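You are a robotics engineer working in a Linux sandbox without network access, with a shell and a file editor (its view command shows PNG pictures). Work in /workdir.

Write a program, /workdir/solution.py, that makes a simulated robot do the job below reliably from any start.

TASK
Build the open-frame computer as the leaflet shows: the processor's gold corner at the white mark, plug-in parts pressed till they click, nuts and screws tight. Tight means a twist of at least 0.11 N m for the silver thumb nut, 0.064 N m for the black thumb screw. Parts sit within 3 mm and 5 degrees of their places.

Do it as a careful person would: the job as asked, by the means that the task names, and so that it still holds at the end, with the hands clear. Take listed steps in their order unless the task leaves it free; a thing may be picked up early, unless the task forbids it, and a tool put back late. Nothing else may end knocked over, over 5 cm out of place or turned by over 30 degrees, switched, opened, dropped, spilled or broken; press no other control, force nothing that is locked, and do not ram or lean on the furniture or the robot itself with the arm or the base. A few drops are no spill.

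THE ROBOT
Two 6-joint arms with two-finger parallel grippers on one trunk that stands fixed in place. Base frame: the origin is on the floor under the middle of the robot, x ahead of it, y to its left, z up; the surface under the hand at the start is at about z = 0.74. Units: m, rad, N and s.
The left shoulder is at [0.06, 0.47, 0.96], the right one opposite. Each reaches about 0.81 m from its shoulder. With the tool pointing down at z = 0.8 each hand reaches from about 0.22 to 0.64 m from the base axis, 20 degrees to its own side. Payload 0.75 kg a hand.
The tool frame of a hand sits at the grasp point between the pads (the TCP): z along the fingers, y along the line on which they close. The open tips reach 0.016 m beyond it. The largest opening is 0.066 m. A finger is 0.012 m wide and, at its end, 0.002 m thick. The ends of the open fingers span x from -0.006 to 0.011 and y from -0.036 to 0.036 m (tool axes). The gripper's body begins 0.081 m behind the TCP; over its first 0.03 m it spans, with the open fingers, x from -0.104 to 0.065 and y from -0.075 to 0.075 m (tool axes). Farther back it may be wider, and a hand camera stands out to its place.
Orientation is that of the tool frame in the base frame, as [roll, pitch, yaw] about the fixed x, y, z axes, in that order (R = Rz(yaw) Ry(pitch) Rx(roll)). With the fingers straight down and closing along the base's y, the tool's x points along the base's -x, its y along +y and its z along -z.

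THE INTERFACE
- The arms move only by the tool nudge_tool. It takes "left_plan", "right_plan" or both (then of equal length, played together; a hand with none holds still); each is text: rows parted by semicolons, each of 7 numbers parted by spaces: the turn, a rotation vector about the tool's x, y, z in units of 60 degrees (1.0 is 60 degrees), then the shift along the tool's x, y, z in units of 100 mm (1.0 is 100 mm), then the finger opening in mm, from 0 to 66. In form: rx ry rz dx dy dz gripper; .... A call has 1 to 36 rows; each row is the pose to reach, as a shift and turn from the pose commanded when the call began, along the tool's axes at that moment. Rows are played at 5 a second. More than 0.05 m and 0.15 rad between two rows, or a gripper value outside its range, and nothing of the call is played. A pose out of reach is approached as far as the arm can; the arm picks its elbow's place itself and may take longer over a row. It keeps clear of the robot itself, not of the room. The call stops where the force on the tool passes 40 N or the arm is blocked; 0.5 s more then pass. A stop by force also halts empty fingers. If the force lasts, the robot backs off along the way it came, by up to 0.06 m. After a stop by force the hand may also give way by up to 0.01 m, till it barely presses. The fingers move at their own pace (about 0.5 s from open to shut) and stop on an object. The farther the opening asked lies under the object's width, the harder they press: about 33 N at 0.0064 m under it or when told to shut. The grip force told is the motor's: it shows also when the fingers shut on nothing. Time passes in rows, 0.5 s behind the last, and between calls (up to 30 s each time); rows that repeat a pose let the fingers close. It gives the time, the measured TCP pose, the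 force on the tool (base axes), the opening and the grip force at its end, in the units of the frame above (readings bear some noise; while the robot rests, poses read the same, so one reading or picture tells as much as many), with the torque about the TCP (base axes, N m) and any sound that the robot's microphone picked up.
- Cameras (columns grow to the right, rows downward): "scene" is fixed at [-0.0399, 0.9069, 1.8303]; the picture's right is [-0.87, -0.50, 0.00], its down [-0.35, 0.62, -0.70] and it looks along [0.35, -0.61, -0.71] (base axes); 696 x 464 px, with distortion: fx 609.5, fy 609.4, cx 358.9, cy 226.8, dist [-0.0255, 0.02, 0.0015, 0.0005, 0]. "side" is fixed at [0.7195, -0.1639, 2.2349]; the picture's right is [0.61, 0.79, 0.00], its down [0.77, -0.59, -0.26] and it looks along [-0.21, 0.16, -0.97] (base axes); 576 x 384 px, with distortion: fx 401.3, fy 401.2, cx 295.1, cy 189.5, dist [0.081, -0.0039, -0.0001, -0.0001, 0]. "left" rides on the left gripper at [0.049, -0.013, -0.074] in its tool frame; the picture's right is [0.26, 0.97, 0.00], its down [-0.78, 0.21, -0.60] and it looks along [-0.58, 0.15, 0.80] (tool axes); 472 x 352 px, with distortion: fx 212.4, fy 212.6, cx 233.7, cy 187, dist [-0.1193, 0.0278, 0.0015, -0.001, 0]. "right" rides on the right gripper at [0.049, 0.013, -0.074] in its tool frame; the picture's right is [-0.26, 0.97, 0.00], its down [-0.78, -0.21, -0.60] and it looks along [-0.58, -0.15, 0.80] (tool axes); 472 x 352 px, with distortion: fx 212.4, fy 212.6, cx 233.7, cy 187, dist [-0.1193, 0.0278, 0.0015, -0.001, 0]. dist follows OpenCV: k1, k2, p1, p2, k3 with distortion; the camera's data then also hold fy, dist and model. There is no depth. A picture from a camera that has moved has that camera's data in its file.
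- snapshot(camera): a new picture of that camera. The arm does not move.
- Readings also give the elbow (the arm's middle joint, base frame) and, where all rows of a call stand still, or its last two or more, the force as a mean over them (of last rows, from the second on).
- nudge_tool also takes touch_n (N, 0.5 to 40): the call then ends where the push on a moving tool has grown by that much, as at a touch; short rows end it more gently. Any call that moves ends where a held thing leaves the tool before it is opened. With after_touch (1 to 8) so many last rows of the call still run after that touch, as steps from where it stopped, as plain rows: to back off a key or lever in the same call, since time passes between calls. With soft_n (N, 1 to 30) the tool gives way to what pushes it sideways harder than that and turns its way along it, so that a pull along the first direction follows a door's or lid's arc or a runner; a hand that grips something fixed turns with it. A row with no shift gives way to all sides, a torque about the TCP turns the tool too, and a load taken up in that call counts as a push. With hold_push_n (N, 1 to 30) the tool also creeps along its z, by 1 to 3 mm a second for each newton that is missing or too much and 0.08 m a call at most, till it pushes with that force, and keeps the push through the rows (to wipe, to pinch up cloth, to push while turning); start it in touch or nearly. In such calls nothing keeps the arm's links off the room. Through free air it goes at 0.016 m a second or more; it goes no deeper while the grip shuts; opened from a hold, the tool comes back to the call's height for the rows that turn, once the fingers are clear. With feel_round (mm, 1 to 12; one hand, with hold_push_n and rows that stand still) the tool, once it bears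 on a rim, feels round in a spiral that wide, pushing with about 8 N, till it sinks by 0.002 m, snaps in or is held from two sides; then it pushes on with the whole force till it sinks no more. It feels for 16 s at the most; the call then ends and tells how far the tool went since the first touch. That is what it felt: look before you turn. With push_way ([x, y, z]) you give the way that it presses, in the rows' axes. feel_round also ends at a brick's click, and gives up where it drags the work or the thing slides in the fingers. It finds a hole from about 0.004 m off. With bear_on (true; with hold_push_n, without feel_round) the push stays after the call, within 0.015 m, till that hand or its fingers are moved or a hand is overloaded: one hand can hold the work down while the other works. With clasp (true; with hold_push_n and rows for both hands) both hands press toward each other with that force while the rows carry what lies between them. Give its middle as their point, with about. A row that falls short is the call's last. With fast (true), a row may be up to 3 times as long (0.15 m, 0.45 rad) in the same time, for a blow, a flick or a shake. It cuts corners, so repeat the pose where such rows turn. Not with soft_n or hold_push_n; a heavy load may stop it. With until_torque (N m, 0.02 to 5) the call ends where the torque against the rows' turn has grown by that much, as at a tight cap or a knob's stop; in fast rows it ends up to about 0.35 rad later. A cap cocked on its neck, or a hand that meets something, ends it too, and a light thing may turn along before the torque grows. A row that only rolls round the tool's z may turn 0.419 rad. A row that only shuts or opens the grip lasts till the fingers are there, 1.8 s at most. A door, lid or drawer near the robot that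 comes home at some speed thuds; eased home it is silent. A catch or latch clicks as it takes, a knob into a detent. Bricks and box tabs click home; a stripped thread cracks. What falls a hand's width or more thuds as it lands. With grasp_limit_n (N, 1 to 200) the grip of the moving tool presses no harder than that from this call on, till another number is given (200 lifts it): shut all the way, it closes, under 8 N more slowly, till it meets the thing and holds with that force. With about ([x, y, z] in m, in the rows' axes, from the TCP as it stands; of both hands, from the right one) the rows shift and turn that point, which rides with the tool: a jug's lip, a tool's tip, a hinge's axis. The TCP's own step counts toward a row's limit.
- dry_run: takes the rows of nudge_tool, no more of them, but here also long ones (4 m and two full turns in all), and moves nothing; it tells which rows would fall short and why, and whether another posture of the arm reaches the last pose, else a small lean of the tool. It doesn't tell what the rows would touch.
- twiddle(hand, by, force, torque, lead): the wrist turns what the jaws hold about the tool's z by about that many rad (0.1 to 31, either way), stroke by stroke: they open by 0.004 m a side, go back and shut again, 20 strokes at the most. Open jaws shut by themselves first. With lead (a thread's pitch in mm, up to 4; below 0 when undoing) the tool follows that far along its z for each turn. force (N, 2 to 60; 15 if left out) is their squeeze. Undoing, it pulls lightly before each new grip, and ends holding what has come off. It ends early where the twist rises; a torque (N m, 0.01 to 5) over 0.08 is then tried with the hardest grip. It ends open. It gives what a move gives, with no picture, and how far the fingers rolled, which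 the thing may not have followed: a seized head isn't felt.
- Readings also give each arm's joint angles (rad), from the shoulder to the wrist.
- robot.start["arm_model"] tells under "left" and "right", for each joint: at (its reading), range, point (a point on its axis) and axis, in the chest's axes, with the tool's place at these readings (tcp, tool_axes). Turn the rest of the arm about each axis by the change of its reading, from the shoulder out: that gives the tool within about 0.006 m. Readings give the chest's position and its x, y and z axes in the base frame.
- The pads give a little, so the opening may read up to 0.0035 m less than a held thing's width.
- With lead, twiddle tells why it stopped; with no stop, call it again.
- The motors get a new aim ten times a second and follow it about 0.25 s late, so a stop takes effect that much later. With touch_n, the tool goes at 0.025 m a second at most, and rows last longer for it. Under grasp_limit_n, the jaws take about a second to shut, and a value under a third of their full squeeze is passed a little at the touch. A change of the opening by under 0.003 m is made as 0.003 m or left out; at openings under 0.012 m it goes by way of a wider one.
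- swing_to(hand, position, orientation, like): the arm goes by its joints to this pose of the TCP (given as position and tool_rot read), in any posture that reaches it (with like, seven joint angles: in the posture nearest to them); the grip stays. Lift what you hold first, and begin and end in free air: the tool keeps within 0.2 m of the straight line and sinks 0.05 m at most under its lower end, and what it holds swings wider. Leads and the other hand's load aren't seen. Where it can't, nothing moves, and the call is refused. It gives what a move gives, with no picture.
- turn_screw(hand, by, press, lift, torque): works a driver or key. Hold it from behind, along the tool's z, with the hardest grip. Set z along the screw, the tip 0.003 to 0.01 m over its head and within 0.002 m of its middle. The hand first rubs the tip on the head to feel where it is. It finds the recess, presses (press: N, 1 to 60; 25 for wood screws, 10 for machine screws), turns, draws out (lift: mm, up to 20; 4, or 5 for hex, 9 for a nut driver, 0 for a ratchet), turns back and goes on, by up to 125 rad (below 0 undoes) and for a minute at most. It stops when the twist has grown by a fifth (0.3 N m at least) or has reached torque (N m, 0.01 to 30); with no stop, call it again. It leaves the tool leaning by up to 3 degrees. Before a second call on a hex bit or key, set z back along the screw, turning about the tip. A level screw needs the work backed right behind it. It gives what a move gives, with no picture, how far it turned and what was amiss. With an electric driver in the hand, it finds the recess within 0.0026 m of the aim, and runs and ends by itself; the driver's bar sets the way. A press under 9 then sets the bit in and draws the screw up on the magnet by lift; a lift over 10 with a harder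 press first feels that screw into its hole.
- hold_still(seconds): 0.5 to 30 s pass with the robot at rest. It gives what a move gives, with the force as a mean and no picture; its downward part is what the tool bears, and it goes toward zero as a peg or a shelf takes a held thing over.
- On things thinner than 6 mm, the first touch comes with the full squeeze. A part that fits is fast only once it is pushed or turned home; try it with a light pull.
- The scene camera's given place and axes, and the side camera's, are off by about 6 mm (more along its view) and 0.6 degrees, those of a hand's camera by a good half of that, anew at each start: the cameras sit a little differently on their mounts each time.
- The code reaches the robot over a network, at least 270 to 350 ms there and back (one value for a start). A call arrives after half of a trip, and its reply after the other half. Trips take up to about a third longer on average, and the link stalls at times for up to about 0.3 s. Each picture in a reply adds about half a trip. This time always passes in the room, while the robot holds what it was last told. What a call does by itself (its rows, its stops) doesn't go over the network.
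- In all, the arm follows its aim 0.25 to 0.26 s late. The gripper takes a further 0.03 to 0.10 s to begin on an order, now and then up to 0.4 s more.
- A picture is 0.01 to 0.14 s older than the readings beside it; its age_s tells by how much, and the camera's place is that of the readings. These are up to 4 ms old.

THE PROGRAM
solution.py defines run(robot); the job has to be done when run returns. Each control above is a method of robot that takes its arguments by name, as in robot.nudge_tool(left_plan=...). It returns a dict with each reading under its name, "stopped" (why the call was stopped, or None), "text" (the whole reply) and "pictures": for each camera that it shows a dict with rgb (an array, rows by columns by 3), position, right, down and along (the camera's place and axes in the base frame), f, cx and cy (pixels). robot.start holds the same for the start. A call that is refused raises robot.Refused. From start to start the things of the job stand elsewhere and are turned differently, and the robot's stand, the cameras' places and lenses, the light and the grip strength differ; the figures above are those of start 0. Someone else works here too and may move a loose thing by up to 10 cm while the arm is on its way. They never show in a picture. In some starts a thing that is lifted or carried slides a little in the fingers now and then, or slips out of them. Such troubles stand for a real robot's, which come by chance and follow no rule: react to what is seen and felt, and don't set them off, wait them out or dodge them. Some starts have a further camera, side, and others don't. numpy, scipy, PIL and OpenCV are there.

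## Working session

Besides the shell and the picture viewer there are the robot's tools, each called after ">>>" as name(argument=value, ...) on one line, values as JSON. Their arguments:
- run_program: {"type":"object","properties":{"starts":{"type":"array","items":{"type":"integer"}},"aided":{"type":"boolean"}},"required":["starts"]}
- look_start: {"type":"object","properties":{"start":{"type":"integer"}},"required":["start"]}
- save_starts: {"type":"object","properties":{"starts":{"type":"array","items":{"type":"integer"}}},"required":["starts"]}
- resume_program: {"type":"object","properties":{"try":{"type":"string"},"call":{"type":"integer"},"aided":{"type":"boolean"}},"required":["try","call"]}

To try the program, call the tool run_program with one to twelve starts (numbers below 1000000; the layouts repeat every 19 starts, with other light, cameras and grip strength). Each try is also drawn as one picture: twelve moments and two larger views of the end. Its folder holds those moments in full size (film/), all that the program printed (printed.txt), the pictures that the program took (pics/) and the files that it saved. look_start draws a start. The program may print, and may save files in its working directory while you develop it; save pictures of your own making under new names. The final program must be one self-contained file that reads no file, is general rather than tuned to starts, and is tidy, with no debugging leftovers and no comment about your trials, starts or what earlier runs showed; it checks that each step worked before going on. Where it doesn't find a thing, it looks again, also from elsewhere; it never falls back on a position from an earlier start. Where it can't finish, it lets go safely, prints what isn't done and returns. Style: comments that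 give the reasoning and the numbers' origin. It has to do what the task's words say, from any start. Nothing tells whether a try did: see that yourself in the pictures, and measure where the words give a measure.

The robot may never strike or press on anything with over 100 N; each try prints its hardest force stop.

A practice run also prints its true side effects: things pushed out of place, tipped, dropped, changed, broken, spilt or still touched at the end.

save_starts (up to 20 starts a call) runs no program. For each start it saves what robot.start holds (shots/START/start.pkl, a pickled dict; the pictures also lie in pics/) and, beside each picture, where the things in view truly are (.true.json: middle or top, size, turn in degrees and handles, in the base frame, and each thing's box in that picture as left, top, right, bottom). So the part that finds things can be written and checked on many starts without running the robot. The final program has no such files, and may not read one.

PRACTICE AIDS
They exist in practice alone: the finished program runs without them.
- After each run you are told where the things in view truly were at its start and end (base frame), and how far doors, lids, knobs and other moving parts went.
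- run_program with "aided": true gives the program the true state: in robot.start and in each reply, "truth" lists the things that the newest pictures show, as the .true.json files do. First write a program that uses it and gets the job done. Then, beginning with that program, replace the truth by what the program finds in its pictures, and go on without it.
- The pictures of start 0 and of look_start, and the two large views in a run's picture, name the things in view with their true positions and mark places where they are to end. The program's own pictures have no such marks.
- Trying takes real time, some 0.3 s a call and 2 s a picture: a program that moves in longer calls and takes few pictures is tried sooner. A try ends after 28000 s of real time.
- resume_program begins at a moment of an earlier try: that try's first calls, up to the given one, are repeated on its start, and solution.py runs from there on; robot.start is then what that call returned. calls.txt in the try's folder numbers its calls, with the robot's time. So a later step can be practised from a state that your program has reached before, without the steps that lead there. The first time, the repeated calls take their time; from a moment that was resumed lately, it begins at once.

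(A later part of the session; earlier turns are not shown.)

```bash
cd /workdir; ls . dev | head -150; cat src/j_hand.py
```

```text
.:
dev
env.sh
pics
runs
shots
show_true.py
solution.py
src
start0
states

dev:
arm0.py
build.py
cam.py
cam2.py
col.py
crop.py
d2.py
d3.py
dry.py
ds
ds.py
dsum.py
e1.py
e2.py
e3.py
e4.py
e5.py
ed.py
edge.py
final.py
fing.py
fing2.py
fing3.py
fitm.py
fr.py
ident.py
inh.py
insp.py
kin.py
ko.py
lf.py
lf2.py
lg.sh
logs.py
m
mem.py
mk.py
mock.py
old
pl.py
poses.pkl
refit.py
replay.py
res.py
resume.json
s1.py
s10.py
s11.py
s2.py
s3.py
s4.py
s5.py
s6.py
s7.py
s8.py
s9.py
sagfit.py
sh.py
sheet.py
show.py
skip.json
small.py
solution_036.py
src_bak_022
src_bak_023
src_bak_028
src_bak_029
src_bak_030
src_bak_035
src_bak_036
st.sh
stops.py
stops2.py
t1.py
t2.py
t3.py
t4.py
t5.py
t8.py
t9.py
tab.py
tidy.txt
tie.py
top.py
tr.py
tri_nut.pkl
tri_screw.pkl
triples.py
util.py
wb.py
why.py
why2.py
wrap.py
x1.py
x10.py
x2.py
x3.py
x4.py
x5.py
x6.py
x7.py
x8.py
x9.py


# ----------------------------------------------------------------------------------------------
# Choosing grips. A part that lies the wrong way up or too far off is set down once or twice on
# its way, and taken anew. One that the fingers cannot get round is first shoved into the open.
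# ----------------------------------------------------------------------------------------------

Leg = collections.namedtuple('Leg', 'cost arm grip opening goal last spots')
NOW, SHOVED, SPOT, GOAL = range(4)  # the stages on a part's way
BACK = 45 * MM  # a hand comes and leaves along its fingers by this much


def backed(hand, distance):
    return hand @ pose(p=-Z * distance)


class Planner(Surveyor):
    SET_DOWN = 3.0  # the price of one more grip; leaning the hand by 40 degrees costs 1

    @staticmethod
    def reach_costs(arm, hands):
        """A price for each pose of the hand, by reach alone. A level hand is clumsier than one that points down."""
        costs = np.full(hands.shape[:-2], np.inf)
        lowest = (hands[..., 2, :3] @ np.vstack([BODY.outline, TIP]).T).min(-1) + hands[..., 2, 3]
        able = (lowest > TABLE - MM) & (np.linalg.norm(apply(hands, -Z * arm.HAND) - arm.shoulder, axis=-1) < 0.62)
        hands = hands[able]
        costs[able] = (sum(effort(arm.joints_for(h)) for h in (hands, backed(hands, BACK), moved(hands, Z * BACK))) / 3
                       + 2 * np.maximum(hands[:, 2, 2] + 0.5, 0))
        return costs

    def grip_room(self, arm, hand, width, obstacles, margins, own=None):
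        """The widest of some openings that fits at a grip, and the room that it leaves. own is the part to be taken.

        Whatever else a narrower opening would touch is in the way as well: the fingers would shut on it.
        """
        q, rooms, shutting = arm.joints_for(np.array([backed(hand, d) for d in (0, 8 * MM, 20 * MM, BACK)])), [], np.inf
        for opening in np.minimum(width + 2 * MM * np.array(margins), arm.OPEN):
            room = self.hand_rooms(arm, q, opening, obstacles).min(0)
            shutting = min(shutting, room[0])
            rooms.append((min(shutting, *room, *(self.hand_rooms(arm, q, opening, [own]).min(0) if own else ())), opening))
        return max(rooms[bool(own):], key=lambda r: min(r[0], 3 * MM) + 0.1 * r[1])

    def spots(self, thing, count=500):
        """Random poses in which a part can stand on a bare, flat piece of the table or of a tray."""
        part, heights = thing.part, self.heights(thing)
        window = np.ones((7, 7), np.uint8)
        high = cv2.dilate(np.maximum(heights, self.clutter), window)
        low = cv2.erode(heights, window)
        turns = np.array([aligning(up, Z) for up in part.stands])
        R = rz(RANDOM.uniform(0, 360, 12 * count)) @ turns[RANDOM.integers(len(turns), size=12 * count)]
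        middle = self.things['frame'].centre
        right, left = np.clip(thing.centre[1] + np.array([-0.5, 0.5]), middle[1] - 0.6, middle[1] + 0.6)
        xy = RANDOM.uniform((0.24, right), (0.68, left), (len(R), 2))
        poses = resting(part.shape, R, xy, 0)
        points = apply(poses, part.cloud[::max(1, len(part.cloud) // 160)])
        # Only its foot needs flat ground. The rest may reach over low things, and a little over the table's
        # edge, which is 5 cm nearer than the frame and the trays.
        free = np.maximum(points[..., 2] - TABLE - 8 * MM, 0)
        top, bottom = (high[MAP.cells(points)] - free).max(1), np.where(free, np.inf, low[MAP.cells(points)]).min(1)
        nearest = np.mean([apply(self.things[name].T, PARTS[name].shape.outline)[:, 0].min() for name in FIXED])
        flat = (top - bottom < 1.5 * MM) & (top < 8 * MM) & ((points[..., 0] + np.minimum(free, 15 * MM)).min(1) > nearest - 25 * MM)
        x, y, _ = (points - middle).T  # Spare cables lie in the table's far corners, and their thin cords hardly show.
        flat &= ((x < 0.085) | ((y < 0.46) & (y > -0.58))).all(0)
        if self.things['leaflet'].found:  # A sheet of paper falls over at a touch.
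            x, y, _ = apply(inv(self.things['leaflet'].T), poses[:, :3, 3]).T
            flat &= (x < -0.1) | (np.abs(y) > 0.32)
        return moved(poses[flat], top[flat, None] * Z)[:count]

    def shoves(self, thing, count=1000):
        """Ways to shove a part that lies low, and random poses to which they can slide it.

        A nut or screw is caged under the fingertips, 9 mm apart; it may roll away, so that has a high price.
        On anything heavier the tips would slip, so they push on its side.
        """
        shape, T, centre = thing.part.shape, thing.T, thing.centre
        points, heights, up = apply(T, thing.part.cloud), self.heights(thing), T[2, :3]
        if thing.arm or np.ptp(points[:, 2]) > 55 * MM or self.is_in_holder(thing):
            return (), ()
        lengths, grips = RANDOM.uniform(15 * MM, 50 * MM + shape.radius, count), []
        if thing.part.round:
            leans = pose(rz(np.array([0, -25, 25]))[:, None] @ ry(np.array([0, -12, 12]))).reshape(-1, 4, 4)
            top = pose(aligning(X, T[:3, 1] * [1, 1, 0]), np.r_[centre[:2], points[:, 2].max() - MM])
            grips = [grip._replace(shove=-up) for grip in repeated(pinch((0, 0, 0), X, 9, swing=30, beyond=0, price=7), inv(T) @ top @ leans)]
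            ways, angles = rz(RANDOM.uniform(0, 360, count)) @ X, np.zeros(count)
        else:
            sides = [unit(way - up * (way @ up)) for way in (X, Y, Z, -X, -Y, -Z) if abs(way @ up) < 0.7]
            for side in sides:
                across, local = np.cross(up, side), thing.part.cloud - thing.part.centre
                # The fingers, which taper, touch the upper edge when their middle is 11 mm off it.
                middle = local[np.abs(local @ across) < 35 * MM]
                point = thing.part.centre + side * ((middle @ side).min() - 11 * MM) + up * (middle @ up).max()
                grips += [grip._replace(shove=side) for grip in pinch(
                    point / MM, across, min(np.ptp(local @ across) / 2 / MM, 60), -up, 30, 0.45 * np.ptp(local @ up) / MM, 1)]
            ways = (rz(RANDOM.uniform(-10, 10, count)) @ T[:3, :3] @ RANDOM.choice(sides, count)[..., None])[..., 0] * [1, 1, 0]
            angles = RANDOM.uniform(-0.15, 0.15, count) * lengths / MM
        shares = np.linspace(0, 1, 9)[:, None]
        paths = pose(rz(shares * angles), centre + (shares * lengths)[..., None] * ways) @ moved(T, -centre)
        # In its way are the rims of all that is higher than its ground. The taller a thing, the more room it is given.
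        rims = (heights > cv2.erode(heights, np.ones((3, 3)))) & (heights > np.percentile(heights[MAP.cells(points)], 85) + MM)
        walls = np.c_[MAP.LOW + np.argwhere(rims) * MAP.STEP, np.minimum(TABLE + heights[rims], centre[2])]
        near = np.linalg.norm(walls - centre, axis=1) < 2 * shape.radius + 70 * MM
        rooms = np.array([(shape.gap(apply(inv(poses), walls[near])) - 0.08 * heights[rims][near]).min(1, initial=15 * MM) for poses in paths])
        free = np.nonzero(rooms.min(0) > np.minimum(rooms[0], MM) - 1.5 * MM)[0]
        if thing.part.round:  # Of the many places for so small a part, those in the open and away from the robot's beam are best.
            free = free[np.argsort(-np.minimum(rooms[-1], (apply(paths[-1], thing.part.centre)[:, 0] - 0.21) / 2)[free])[:20]]
        return grips, paths[-1, free[:80]]

    def leg_costs(self, thing, ways, poses, stages):
        """What it costs to take a part in each of these poses, and to leave it there, in each of these ways; room aside."""
        take, give = (np.hstack([self.reach_costs(arm, poses[:, None] @ np.array([grip[side] for _, grip in group]))
                                 for arm, group in itertools.groupby(ways, lambda way: way[0])]) for side in (0, 1))
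        take += [grip.price for _, grip in ways]
        for tried in thing.tried:  # It is still there, so that grip has failed, and those like it may too.
            off = inv(tried) @ thing.T @ np.array([grip.hand for _, grip in ways])
            take[0] += 3 * np.exp(-(off[:, :3, 3] ** 2).sum(1) / (10 * MM) ** 2 - (2 - np.abs(off[:, 1, 1]) - off[:, 2, 2]) / 0.04)
        shifts = apply(poses, thing.part.centre) - thing.centre
        distances = np.linalg.norm(shifts, axis=1)
        give += np.choose(stages, [np.inf, self.SET_DOWN + 10 * distances, self.SET_DOWN + distances, 0])[:, None]
        shoves = np.array([thing.T[:3, :3] @ grip.shove for _, grip in ways])
        take[1:, shoves.any(1)] = give[(stages == SHOVED)[:, None] != shoves.any(1)] = np.inf
        give[shoves.any(1) & (shoves[:, 2] > -0.5) & (shifts @ shoves.T < 0.8 * distances[:, None])] = np.inf
        if thing.arm:
            take[0], take[1:, -1], take[0, -1] = np.inf, np.inf, 0
        return np.array([take, give], np.float32)

    def chain(self, thing, goals, spots=(), shoves=(), shoved=()):
        """The first leg of the cheapest way to one of the goals, if need be by way of some of the shoved poses or the spots."""
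        poses = np.array([thing.T, *shoved, *spots, *goals])
        stages = np.repeat([NOW, SHOVED, SPOT, GOAL], [1, len(shoved), len(spots), len(goals)])
        ways = [(arm, grip) for arm in self.arms for grip in (*thing.part.grips, *shoves)]
        if thing.arm:
            ways.append((thing.arm, Grip(*[inv(thing.estimate.value)] * 2, thing.arm.width, 0)))
        costs, openings = self.leg_costs(thing, ways, poses, stages), {}
        obstacles = self.obstacles(thing.arm or self.arms[0], [thing], other=False)

        # Room is costly to test, so it is only tested along the chain that looks best, until one has passed.
        # Till then its price is guessed: low at first, and higher with each like test that has failed.
        guessed, untested = np.zeros_like(costs), np.ones(costs.shape, bool)
        guessed[0, 1:], untested[0, 0] = 1.1, not thing.arm
        for _ in range(2500):
            take, give = costs + guessed * untested
            left = np.where(stages == GOAL, np.float32(0), np.inf)
            for _ in range(3 * (len(poses) > len(goals) + 1)):
                left = np.minimum(left, (take + (give + left[:, None]).min(0)).min(1))
            onward = (give + left[:, None]).min(0)
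            cost, stops, p = (take[0] + onward).min(), [], 0
            if cost == np.inf:
                break
            while stages[p] != GOAL:
                k = np.argmin(take[p] + onward)
                stops += [(0, p, k), (1, p := np.argmin(give[:, k] + left), k)]
            if not any(untested[stop] for stop in stops):
                _, p, k = stops[1]
                return Leg(cost, *ways[k], openings.get((0, k)), poses[p], stages[p] == GOAL,
                           [poses[p] for _, p, _ in stops[::2] if stages[p] == SPOT])
            for giving, p, k in sorted(filter(untested.item, stops), key=lambda stop: (stages[stop[1]] in (SHOVED, SPOT), stop[0])):
                arm, grip = ways[k]
                hand = poses[p] @ grip[giving]
                if grip.shove.any():
                    room, _ = self.grip_room(arm, poses[p] @ moved(grip.hand, -grip.shove * 3 * MM), grip.width, obstacles, [0])
                elif giving:
                    room = min(self.grip_room(arm, hand, grip.width, obstacles, [margin])[0] for margin in (0, 4))
                else:
                    room, openings[p, k] = self.grip_room(arm, hand, grip.width, obstacles, (0, 3, 5, 7, 10), (thing.part.shape, poses[p]))
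                # If nothing else will do, a finger may brush along a wall: the soft joints give way by that much.
                costs[giving, p, k] += 3 * np.exp(-room / (1.7 * MM)) + 4 * (room < 0) if room > -2.6 * MM else np.inf
                untested[giving, p, k] = False
                if room < MM:
                    guessed[giving, stages == stages[p], k] += 1 if stages[p] == SHOVED else 0.3
                    guessed[giving, p] += 0.1 * (stages[p] in (SHOVED, SPOT))
                    break
        return Leg(np.inf, *[None] * 5, [])

    def plan(self, thing, goals):
        """The first leg for a part. A long way is mostly shortened by more draws of spots, the best so far being kept."""
        if thing.part.round and not thing.arm:  # Its grips are given for a pose in which its own y is level.
            x, y, z = thing.T[:3, 2]
            yaw = np.arctan2(y, x) if z > -0.99 else RANDOM.uniform(0, 2 * np.pi)
            thing.estimate.value = pose(spin(2, yaw) @ spin(1, np.arccos(np.clip(z, -1, 1))), thing.T[:3, 3])
        leg = self.chain(thing, goals)
        for enough in (self.SET_DOWN + 2, 11, 15, 18, 22):
            if leg.cost > enough:
                spots = [*self.spots(thing), *thing.spots] if thing.part.stands else []
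                leg = min(leg, self.chain(thing, goals, spots, *self.shoves(thing)), key=lambda leg: leg.cost)
                thing.spots = leg.spots
        if not leg.arm:
            raise Trouble(f'no way to take the {thing.kind} to its place')
        return leg

    def best_hand(self, hands, prices, width, skip=()):
        """The arm that is best placed for one of these poses of the hand, and which one."""
        obstacles = self.obstacles(self.arms[0], skip, other=False)
        costs = np.array([self.reach_costs(arm, hands) + prices + 0.05 * travel(arm.q, arm.joints_for(hands)) for arm in self.arms])
        for a, k in zip(*np.unravel_index(np.argsort(costs, axis=None)[:np.isfinite(costs).sum()], costs.shape)):
            if self.grip_room(self.arms[a], hands[k], width, obstacles, [0])[0] > 0:
                return self.arms[a], k
        raise Trouble('no hand can reach there')


# ----------------------------------------------------------------------------------------------
# Taking a part, and setting it down.
# ----------------------------------------------------------------------------------------------

class Handler(Planner):
    def settle(self, arm, wanted, things, sideways, upward, tries=5):
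        """Brings the hand to the pose wanted(), which gets better known with each look at these things.

        Each wobble leaves the joints a little elsewhere, by some 0.5 mm sideways and 2 mm in height.
        """
        seen, slack, drift = None, 3.5, np.eye(4)
        for attempt in range(tries):
            self.slide(arm, wanted(), 7 * MM, wobble=1.6)
            off = change(arm.hand, wanted())
            # After a wobble in free air the upward force reads under 5 N.
            if norm(off[:2]) > 14 * MM or abs(off[2]) > 30 * MM or arm.force[2] > 9:
                self.note('blocked', off[:3] / MM, arm.force)
                arm.hover()
                slack = 2
                break
            drift = arm.resync(0.8 / (attempt + 1)) @ drift
            if seen is None or norm(arm.hand[:3, 3] - seen) > 4 * MM:
                view, seen = self.glance(arm, *things), arm.hand[:3, 3]
                self.note('fits', [(fit.quality, fit.weight) for fit in view.fits])
            off = change(arm.hand, wanted())
            self.note('settle', off[:3] / MM, off[3:] / DEG)
            if max((norm(off[:2]) + 0.02 * norm(off[3:])) / sideways, abs(off[2]) / upward) < 1 + 0.15 * attempt:
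                return
        if norm(off[:2]) > slack * max(1.5 * MM, sideways) or abs(off[2]) > slack * max(2 * MM, upward):
            arm.command = inv(drift) @ arm.command  # The hand was not in free air after all.
            raise Trouble('something is in the way of the hand')

    def push(self, arm, hand, forces, point, wobble=1.2, aside=0):
        """Aims at a pose and leans beyond it, so that the soft joints give these forces (one a row) down and aside through a point."""
        forces = aside - Z * np.array(forces, float)[:, None]
        q = np.broadcast_to(arm.joints_for(hand), (len(forces), 6))
        wrenches = np.c_[forces, np.cross(point - arm.hand[:3, 3], forces)]
        rows = q - arm.sag(q[-1]) + wrenches @ arm.jacobian(q[-1]) * arm.GIVE
        arm.play(arm.wobbling(rows, wobble, 4))

    def fingers_to(self, arm, opening, rows=2, squeeze=200):
        arm.play([arm.ik(arm.command)] * rows, opening, grasp_limit_n=squeeze)

    def approach(self, arm, thing, grip, opening):
        """Puts the open fingers round a thing, guided by the hand's own camera."""
        self.clear_for(arm, thing.T[:3, 3])
        # For a deep grip the hand first goes to a place farther back, where it is clear of the thing.
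        extra = np.arange(4) * 10 * MM
        q = arm.joints_for(np.array([backed(thing.T @ grip, BACK + distance) for distance in extra]))
        rooms = self.hand_rooms(arm, q, arm.OPEN, self.obstacles(arm)).min(0, initial=15 * MM)
        self.go(arm, q[np.argmin(np.minimum(effort(q), 9) + extra / (40 * MM) - rooms / (5 * MM))], arm.OPEN)
        view, loose = self.glance(arm), [thing] * (not thing.base)
        if loose:
            self.confirm(thing, view)
        arm.opening = opening
        thing.tried.append(thing.T @ grip)
        depth = TIP[2] - apply(inv(grip), thing.part.cloud)[:, 2].clip(-0.01).min()
        self.settle(arm, lambda: backed(thing.T @ grip, depth + 5 * MM), loose, 2.5 * MM, 5 * MM, 2)
        try:
            self.settle(arm, lambda: thing.T @ grip, loose, 1.2 * MM, max(0.8 * MM, depth / 6), 7)
        except Trouble:  # A finger that has landed on a ledge beside the part may be deep enough all the same.
            off = (inv(arm.hand) @ thing.T @ grip)[:3, 3]
            if norm(off[:2]) > 3.5 * MM or not 0 < off[2] < min(depth - 3.5 * MM, 7 * MM):
                raise

    def pick(self, thing, leg):
        arm, grip = leg.arm, leg.grip
        self.approach(arm, thing, grip.hand, leg.opening)
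        if thing.kind == 'processor':
            self.feel_for_lid(arm, grip.width, leg.opening)
        # A nut or screw that is caught by an edge would shoot out of a hard grip, so it is first felt for with 5 N.
        for squeeze in (5, 200)[not thing.part.round:]:
            self.fingers_to(arm, max(grip.width - 12 * MM, 0), 4 if squeeze > 5 else 7, squeeze)
            self.note('shut', arm.width * 1e3, grip.width * 1e3, arm.reply[arm.side + '_grasp_force'])
            self.check_grip(arm, grip.width)
        arm.grasp, arm.slips = min(arm.width, grip.width + 1.5 * MM), self.link.slips
        self.attach(thing, arm, grip.hand)
        if grip.carried is grip.hand:
            self.slide(arm, moved(arm.hand, Z * self.lift(thing)), 10 * MM)
            self.loosen_grip(thing)
            self.glance(arm, thing)
        else:
            self.hoist(thing, grip)
        self.note('lifted', arm.width * 1e3, change(inv(grip.carried), thing.estimate.value) / np.repeat([MM, DEG], 3))

    def shove(self, thing, leg):
        """Slides a part along. The fingers come to 6 mm from it, and then bear on it with 4 N from above or 2 N from the side."""
        arm, grip, shove = leg.arm, leg.grip.hand, thing.T[:3, :3] @ leg.grip.shove
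        self.approach(arm, thing, moved(grip, -leg.grip.shove * 6 * MM), leg.grip.width)
        start, force = thing.T @ grip, -4 * shove[2]
        self.push(arm, start, np.r_[0, np.linspace(0, force, 5)], arm.tip)
        step = change(start, leg.goal @ grip)
        shares = np.linspace(0, 1, 6 + int(norm(step[:3]) / (5 * MM) + norm(step[3:]) / 0.05))[:, None]
        before, local = arm.hand, inv(arm.hand) @ thing.T
        self.note('shove', (arm.hand - start)[:3, 3] / MM, arm.force, step[:3] / MM, step[5] / DEG)
        self.push(arm, changed(start, shares * step), [force] * len(shares), apply(leg.goal @ grip, TIP), aside=unit(step[:3]) * 2)
        self.note('shoved', change(before, arm.hand)[:3] / MM, change(before, arm.hand)[5] / DEG, arm.force)
        self.put(thing, arm.hand @ local, spread(5, 5), thing.J)
        self.slide(arm, moved(arm.hand, -shove * 8 * MM))
        self.rise(arm)
        thing.found = thing.part.round and self.inspect(thing, thing.centre)

    def feel_for_lid(self, arm, width, wide):
        """The processor's thin board slips out of the pads, and its lid is only 3 mm high.

        The opening tells which of the two the fingers have met. Once they are at the lid, their tips are stood on the board.
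        """
        for _ in range(5):
            self.fingers_to(arm, width - 12 * MM, 4)
            self.note('lid?', arm.width * 1e3, arm.tip * 1e3)
            if -5 * MM < arm.width - width < 0:
                self.fingers_to(arm, width + 3 * MM)
                return self.push(arm, arm.hand, [1, 2], arm.tip, 1.0)
            hand = moved(arm.hand, Z * (1.6 if arm.width > width else -2.4) * MM)
            self.fingers_to(arm, wide)
            self.settle(arm, lambda: hand, [], 1.5 * MM, 0.6 * MM, 4)

    @staticmethod
    def check_grip(arm, width):
        """The pads give, so the opening reads 1 to 3.5 mm less than what they hold. A tab that lies aslant reads more, as does a screw's neck."""
        if not -min(5.5 * MM, 2.3 * MM + width / 6) < arm.width - width < (9 * MM - width if width < 4 * MM else 3.5 * MM):
            raise Trouble('the fingers do not hold the part')

    def lift(self, thing):
        """How far a thing has to rise to be free of what is round it."""
        heights = np.arange(20, 65, 5) * MM
        points = apply(moved(thing.T, heights[:, None] * Z), thing.part.cloud)
        return heights[np.argmax(self.rooms(points, 0, self.obstacles(thing.arm, other=False)).min(0, initial=12 * MM))]

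    def hoist(self, thing, grip):
        """Draws one end of a part straight up till it dangles, with the fingers pointing down as far as they can."""
        arm = thing.arm
        length = np.ptp(thing.part.shape.outline @ grip.carried[:3, 2])
        self.slide(arm, moved(arm.hand, Z * 25 * MM), 10 * MM)
        tip, upright = np.r_[arm.tip[:2], TABLE + length + 45 * MM], turn_of(aligning(arm.hand[:3, 2], -Z))
        share, shift = (a.ravel() for a in np.meshgrid(np.linspace(0, 1, 9), np.arange(0, 0.25, 0.01)))
        inward = unit((arm.shoulder - tip) * [1, 1, 0]) * shift[:, None]
        q = arm.joints_for(pose(turn(share[:, None] * upright) @ arm.hand[:3, :3], tip + inward) @ pose(p=-TIP))
        path = self.through([arm.q, q[np.argmin(effort(q) - 3 * share + shift / 0.08 + 0.3 * travel(arm.q, q))]])
        self.follow(arm, path, 14 * MM)
        self.find_swing(thing, grip.carried, np.arange(-90, 91, 12), [arm])

    def find_swing(self, thing, grip, angles, arms):
        """Finds how far a thing has swung about the line between the pads, as seen by the cameras of these arms."""
        arm = thing.arm
        views = [self.glance(each) for each in arms]
        self.detach(arm)
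        thing.found = False
        evidence = self.evidence(views)
        poses = np.array([turned(arm.hand @ inv(grip), arm.hand[:3, 1] * angle * DEG, apply(arm.hand, TIP * 0.7)) for angle in angles])
        scores = sum(e.score(thing.part.shape, poses)[0] * norm(e.T[:3, 3] - thing.centre) ** 2 for e in evidence)
        guesses = []
        for T in poses[np.argsort(-scores)[:6]]:
            about = lever(T[:3, 3] - arm.tip) @ both(arm.hand[:3, :3])
            guesses.append(self.weigh(thing, evidence, T, about @ spread(np.array([3, 1, 3]), np.array([2, 8, 2])) @ about.T,
                                      lever(T[:3, 3] - arm.hand[:3, 3]) @ arm.errors(arm.q), lying=False))
        self.note('swing', *[f'{g.merit:.2f}@{change(arm.hand @ inv(grip), g.T)[3:] @ arm.hand[:3, 1] / DEG:.0f}' for g in guesses])
        self.adopt(thing, max(guesses, key=lambda guess: guess.merit), -np.inf)
        self.attach(thing, arm, grip)

    def watch(self, arm, thing, down):
        """Sends the other hand to look on from the side: a hand's own camera hardly sees a flat part swing between the pads."""
        other, points = self.other(arm), apply(thing.T, thing.part.cloud[::5])
        points, low = points[points[:, 2] < np.median(points[:, 2])], moved(arm.hand, -Z * down)

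        def price(cameras):
            return 2 * (1 - np.abs(cameras[:, :3, 2] @ arm.hand[:3, 1]))

        for distance in np.array([0, 0.05, 0.12, 0.22, 0.35]) + 0.15 + thing.part.shape.radius:
            with contextlib.suppress(Trouble):
                elevations = (40, 30, 50) if distance < 0.33 else (30, 20, 40)
                self.go(other, self.viewpoint(other, points.mean(0) - Z * down / 2, distance, elevations, points, price, thing,
                                              [(BODY, low), (BODY, backed(low, BACK))]), other.OPEN)
                return [other, arm]
        return [arm]

    def attach(self, thing, arm, grip):
        """From here on the thing rides with the hand. Shutting has turned its faces to the pads and centred it."""
        hand, T = arm.hand, thing.T
        J = both(hand[:3, :3].T) @ (thing.J - lever(T[:3, 3] - hand[:3, 3]) @ arm.errors(arm.q))
        local = inv(hand) @ T
        face = (local @ grip)[:3, 1]
        local = turned(local, turn_of(aligning(face, Y)), np.zeros(3))
        local = moved(local, -Y * (local @ grip)[1, 3])
        about = lever(local[:3, 3])
        keep = about @ np.diag([1, 0, 1, 0, 1, 0]) @ np.linalg.inv(about)
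        self.belief.redefine(thing.estimate, local, keep @ J, about @ spread(np.array([1, 0.8, 1]), np.array([1.2, 3, 1.2])) @ about.T)
        thing.base, thing.arm, arm.held = None, arm, thing

    def detach(self, arm):
        thing = arm.held
        self.put(thing, thing.T, spread(1.5, 2), thing.J)
        thing.arm = arm.held = None

    def hand_for(self, arm, T):
        """The hand's pose that puts what it holds at T."""
        return T @ inv(arm.held.estimate.value)

    def release(self, arm):
        """Opens by 4 mm a side, if the fingers are on something, and backs off."""
        if arm.held or arm.opening < arm.width - MM:
            self.fingers_to(arm, min(arm.width + 9 * MM, arm.OPEN))
        if arm.held:
            self.detach(arm)
        if arm.leeway(arm.joints_for(backed(arm.hand, BACK))) > -0.1:
            with contextlib.suppress(Stopped):
                return self.slide(arm, backed(arm.hand, BACK))
        self.rise(arm)

    def set_down(self, thing, leg):
        """Stands the held part on a spot. One that is held off its centre of mass swings, so the other hand looks on."""
        arm, up = thing.arm, leg.goal[2, :3]
        self.clear_for(arm, leg.goal[:3, 3])
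        self.go(arm, arm.joints_for(self.hand_for(arm, moved(leg.goal, Z * 30 * MM))))
        heavy = thing.part.mass > 0.05
        arms = self.watch(arm, thing, 30 * MM) if heavy else [arm]

        def look():
            if heavy:
                self.find_swing(thing, inv(thing.estimate.value), np.arange(-36, 37, 6), arms)
            else:
                self.loosen_grip(thing, 2)
                self.glance(arm, thing)
            self.note('tilt', angle_between(thing.T[:3, :3] @ up, Z) / DEG, (thing.T - leg.goal)[:3, 3] * 1e3)
            return angle_between(thing.T[:3, :3] @ up, Z)

        look()
        for _ in range(3):
            self.settle(arm, lambda: self.hand_for(arm, moved(leg.goal, Z * 9 * MM)), [], 4 * MM, 5 * MM, 3)
            if look() < 4 * DEG or not heavy:
                break
        self.push(arm, self.hand_for(arm, leg.goal), [0, 0, 1, 2, 3], thing.centre)
        for _ in range(3):
            if not heavy or look() < 3.5 * DEG:
                break
            # Standing on one edge, it is turned upright about its foot.
            foot = np.r_[(thing.centre - thing.T[:3, :3] @ up * (thing.centre[2] - TABLE))[:2], TABLE]
            upright = turned(arm.hand, turn_of(aligning(thing.T[:3, :3] @ up, Z)), foot)
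            self.push(arm, changed(arm.hand, np.linspace(0, 1, 6)[:, None] * change(arm.hand, upright)), [3] * 6, thing.centre)
        self.push(arm, arm.hand, [1.5], thing.centre)
        self.release(arm)
        thing.spots = thing.spots[1:]  # If the way on from here is barred after all, this spot is not to be chosen again.
        self.belief.loosen(thing.estimate, spread(3, 4))
        if thing.part.round:
            self.inspect(thing, thing.centre, thing.T[:3, 2] * (not thing.misfits))
        else:
            with contextlib.suppress(Trouble):
                self.confirm(thing, self.glance(arm))
```

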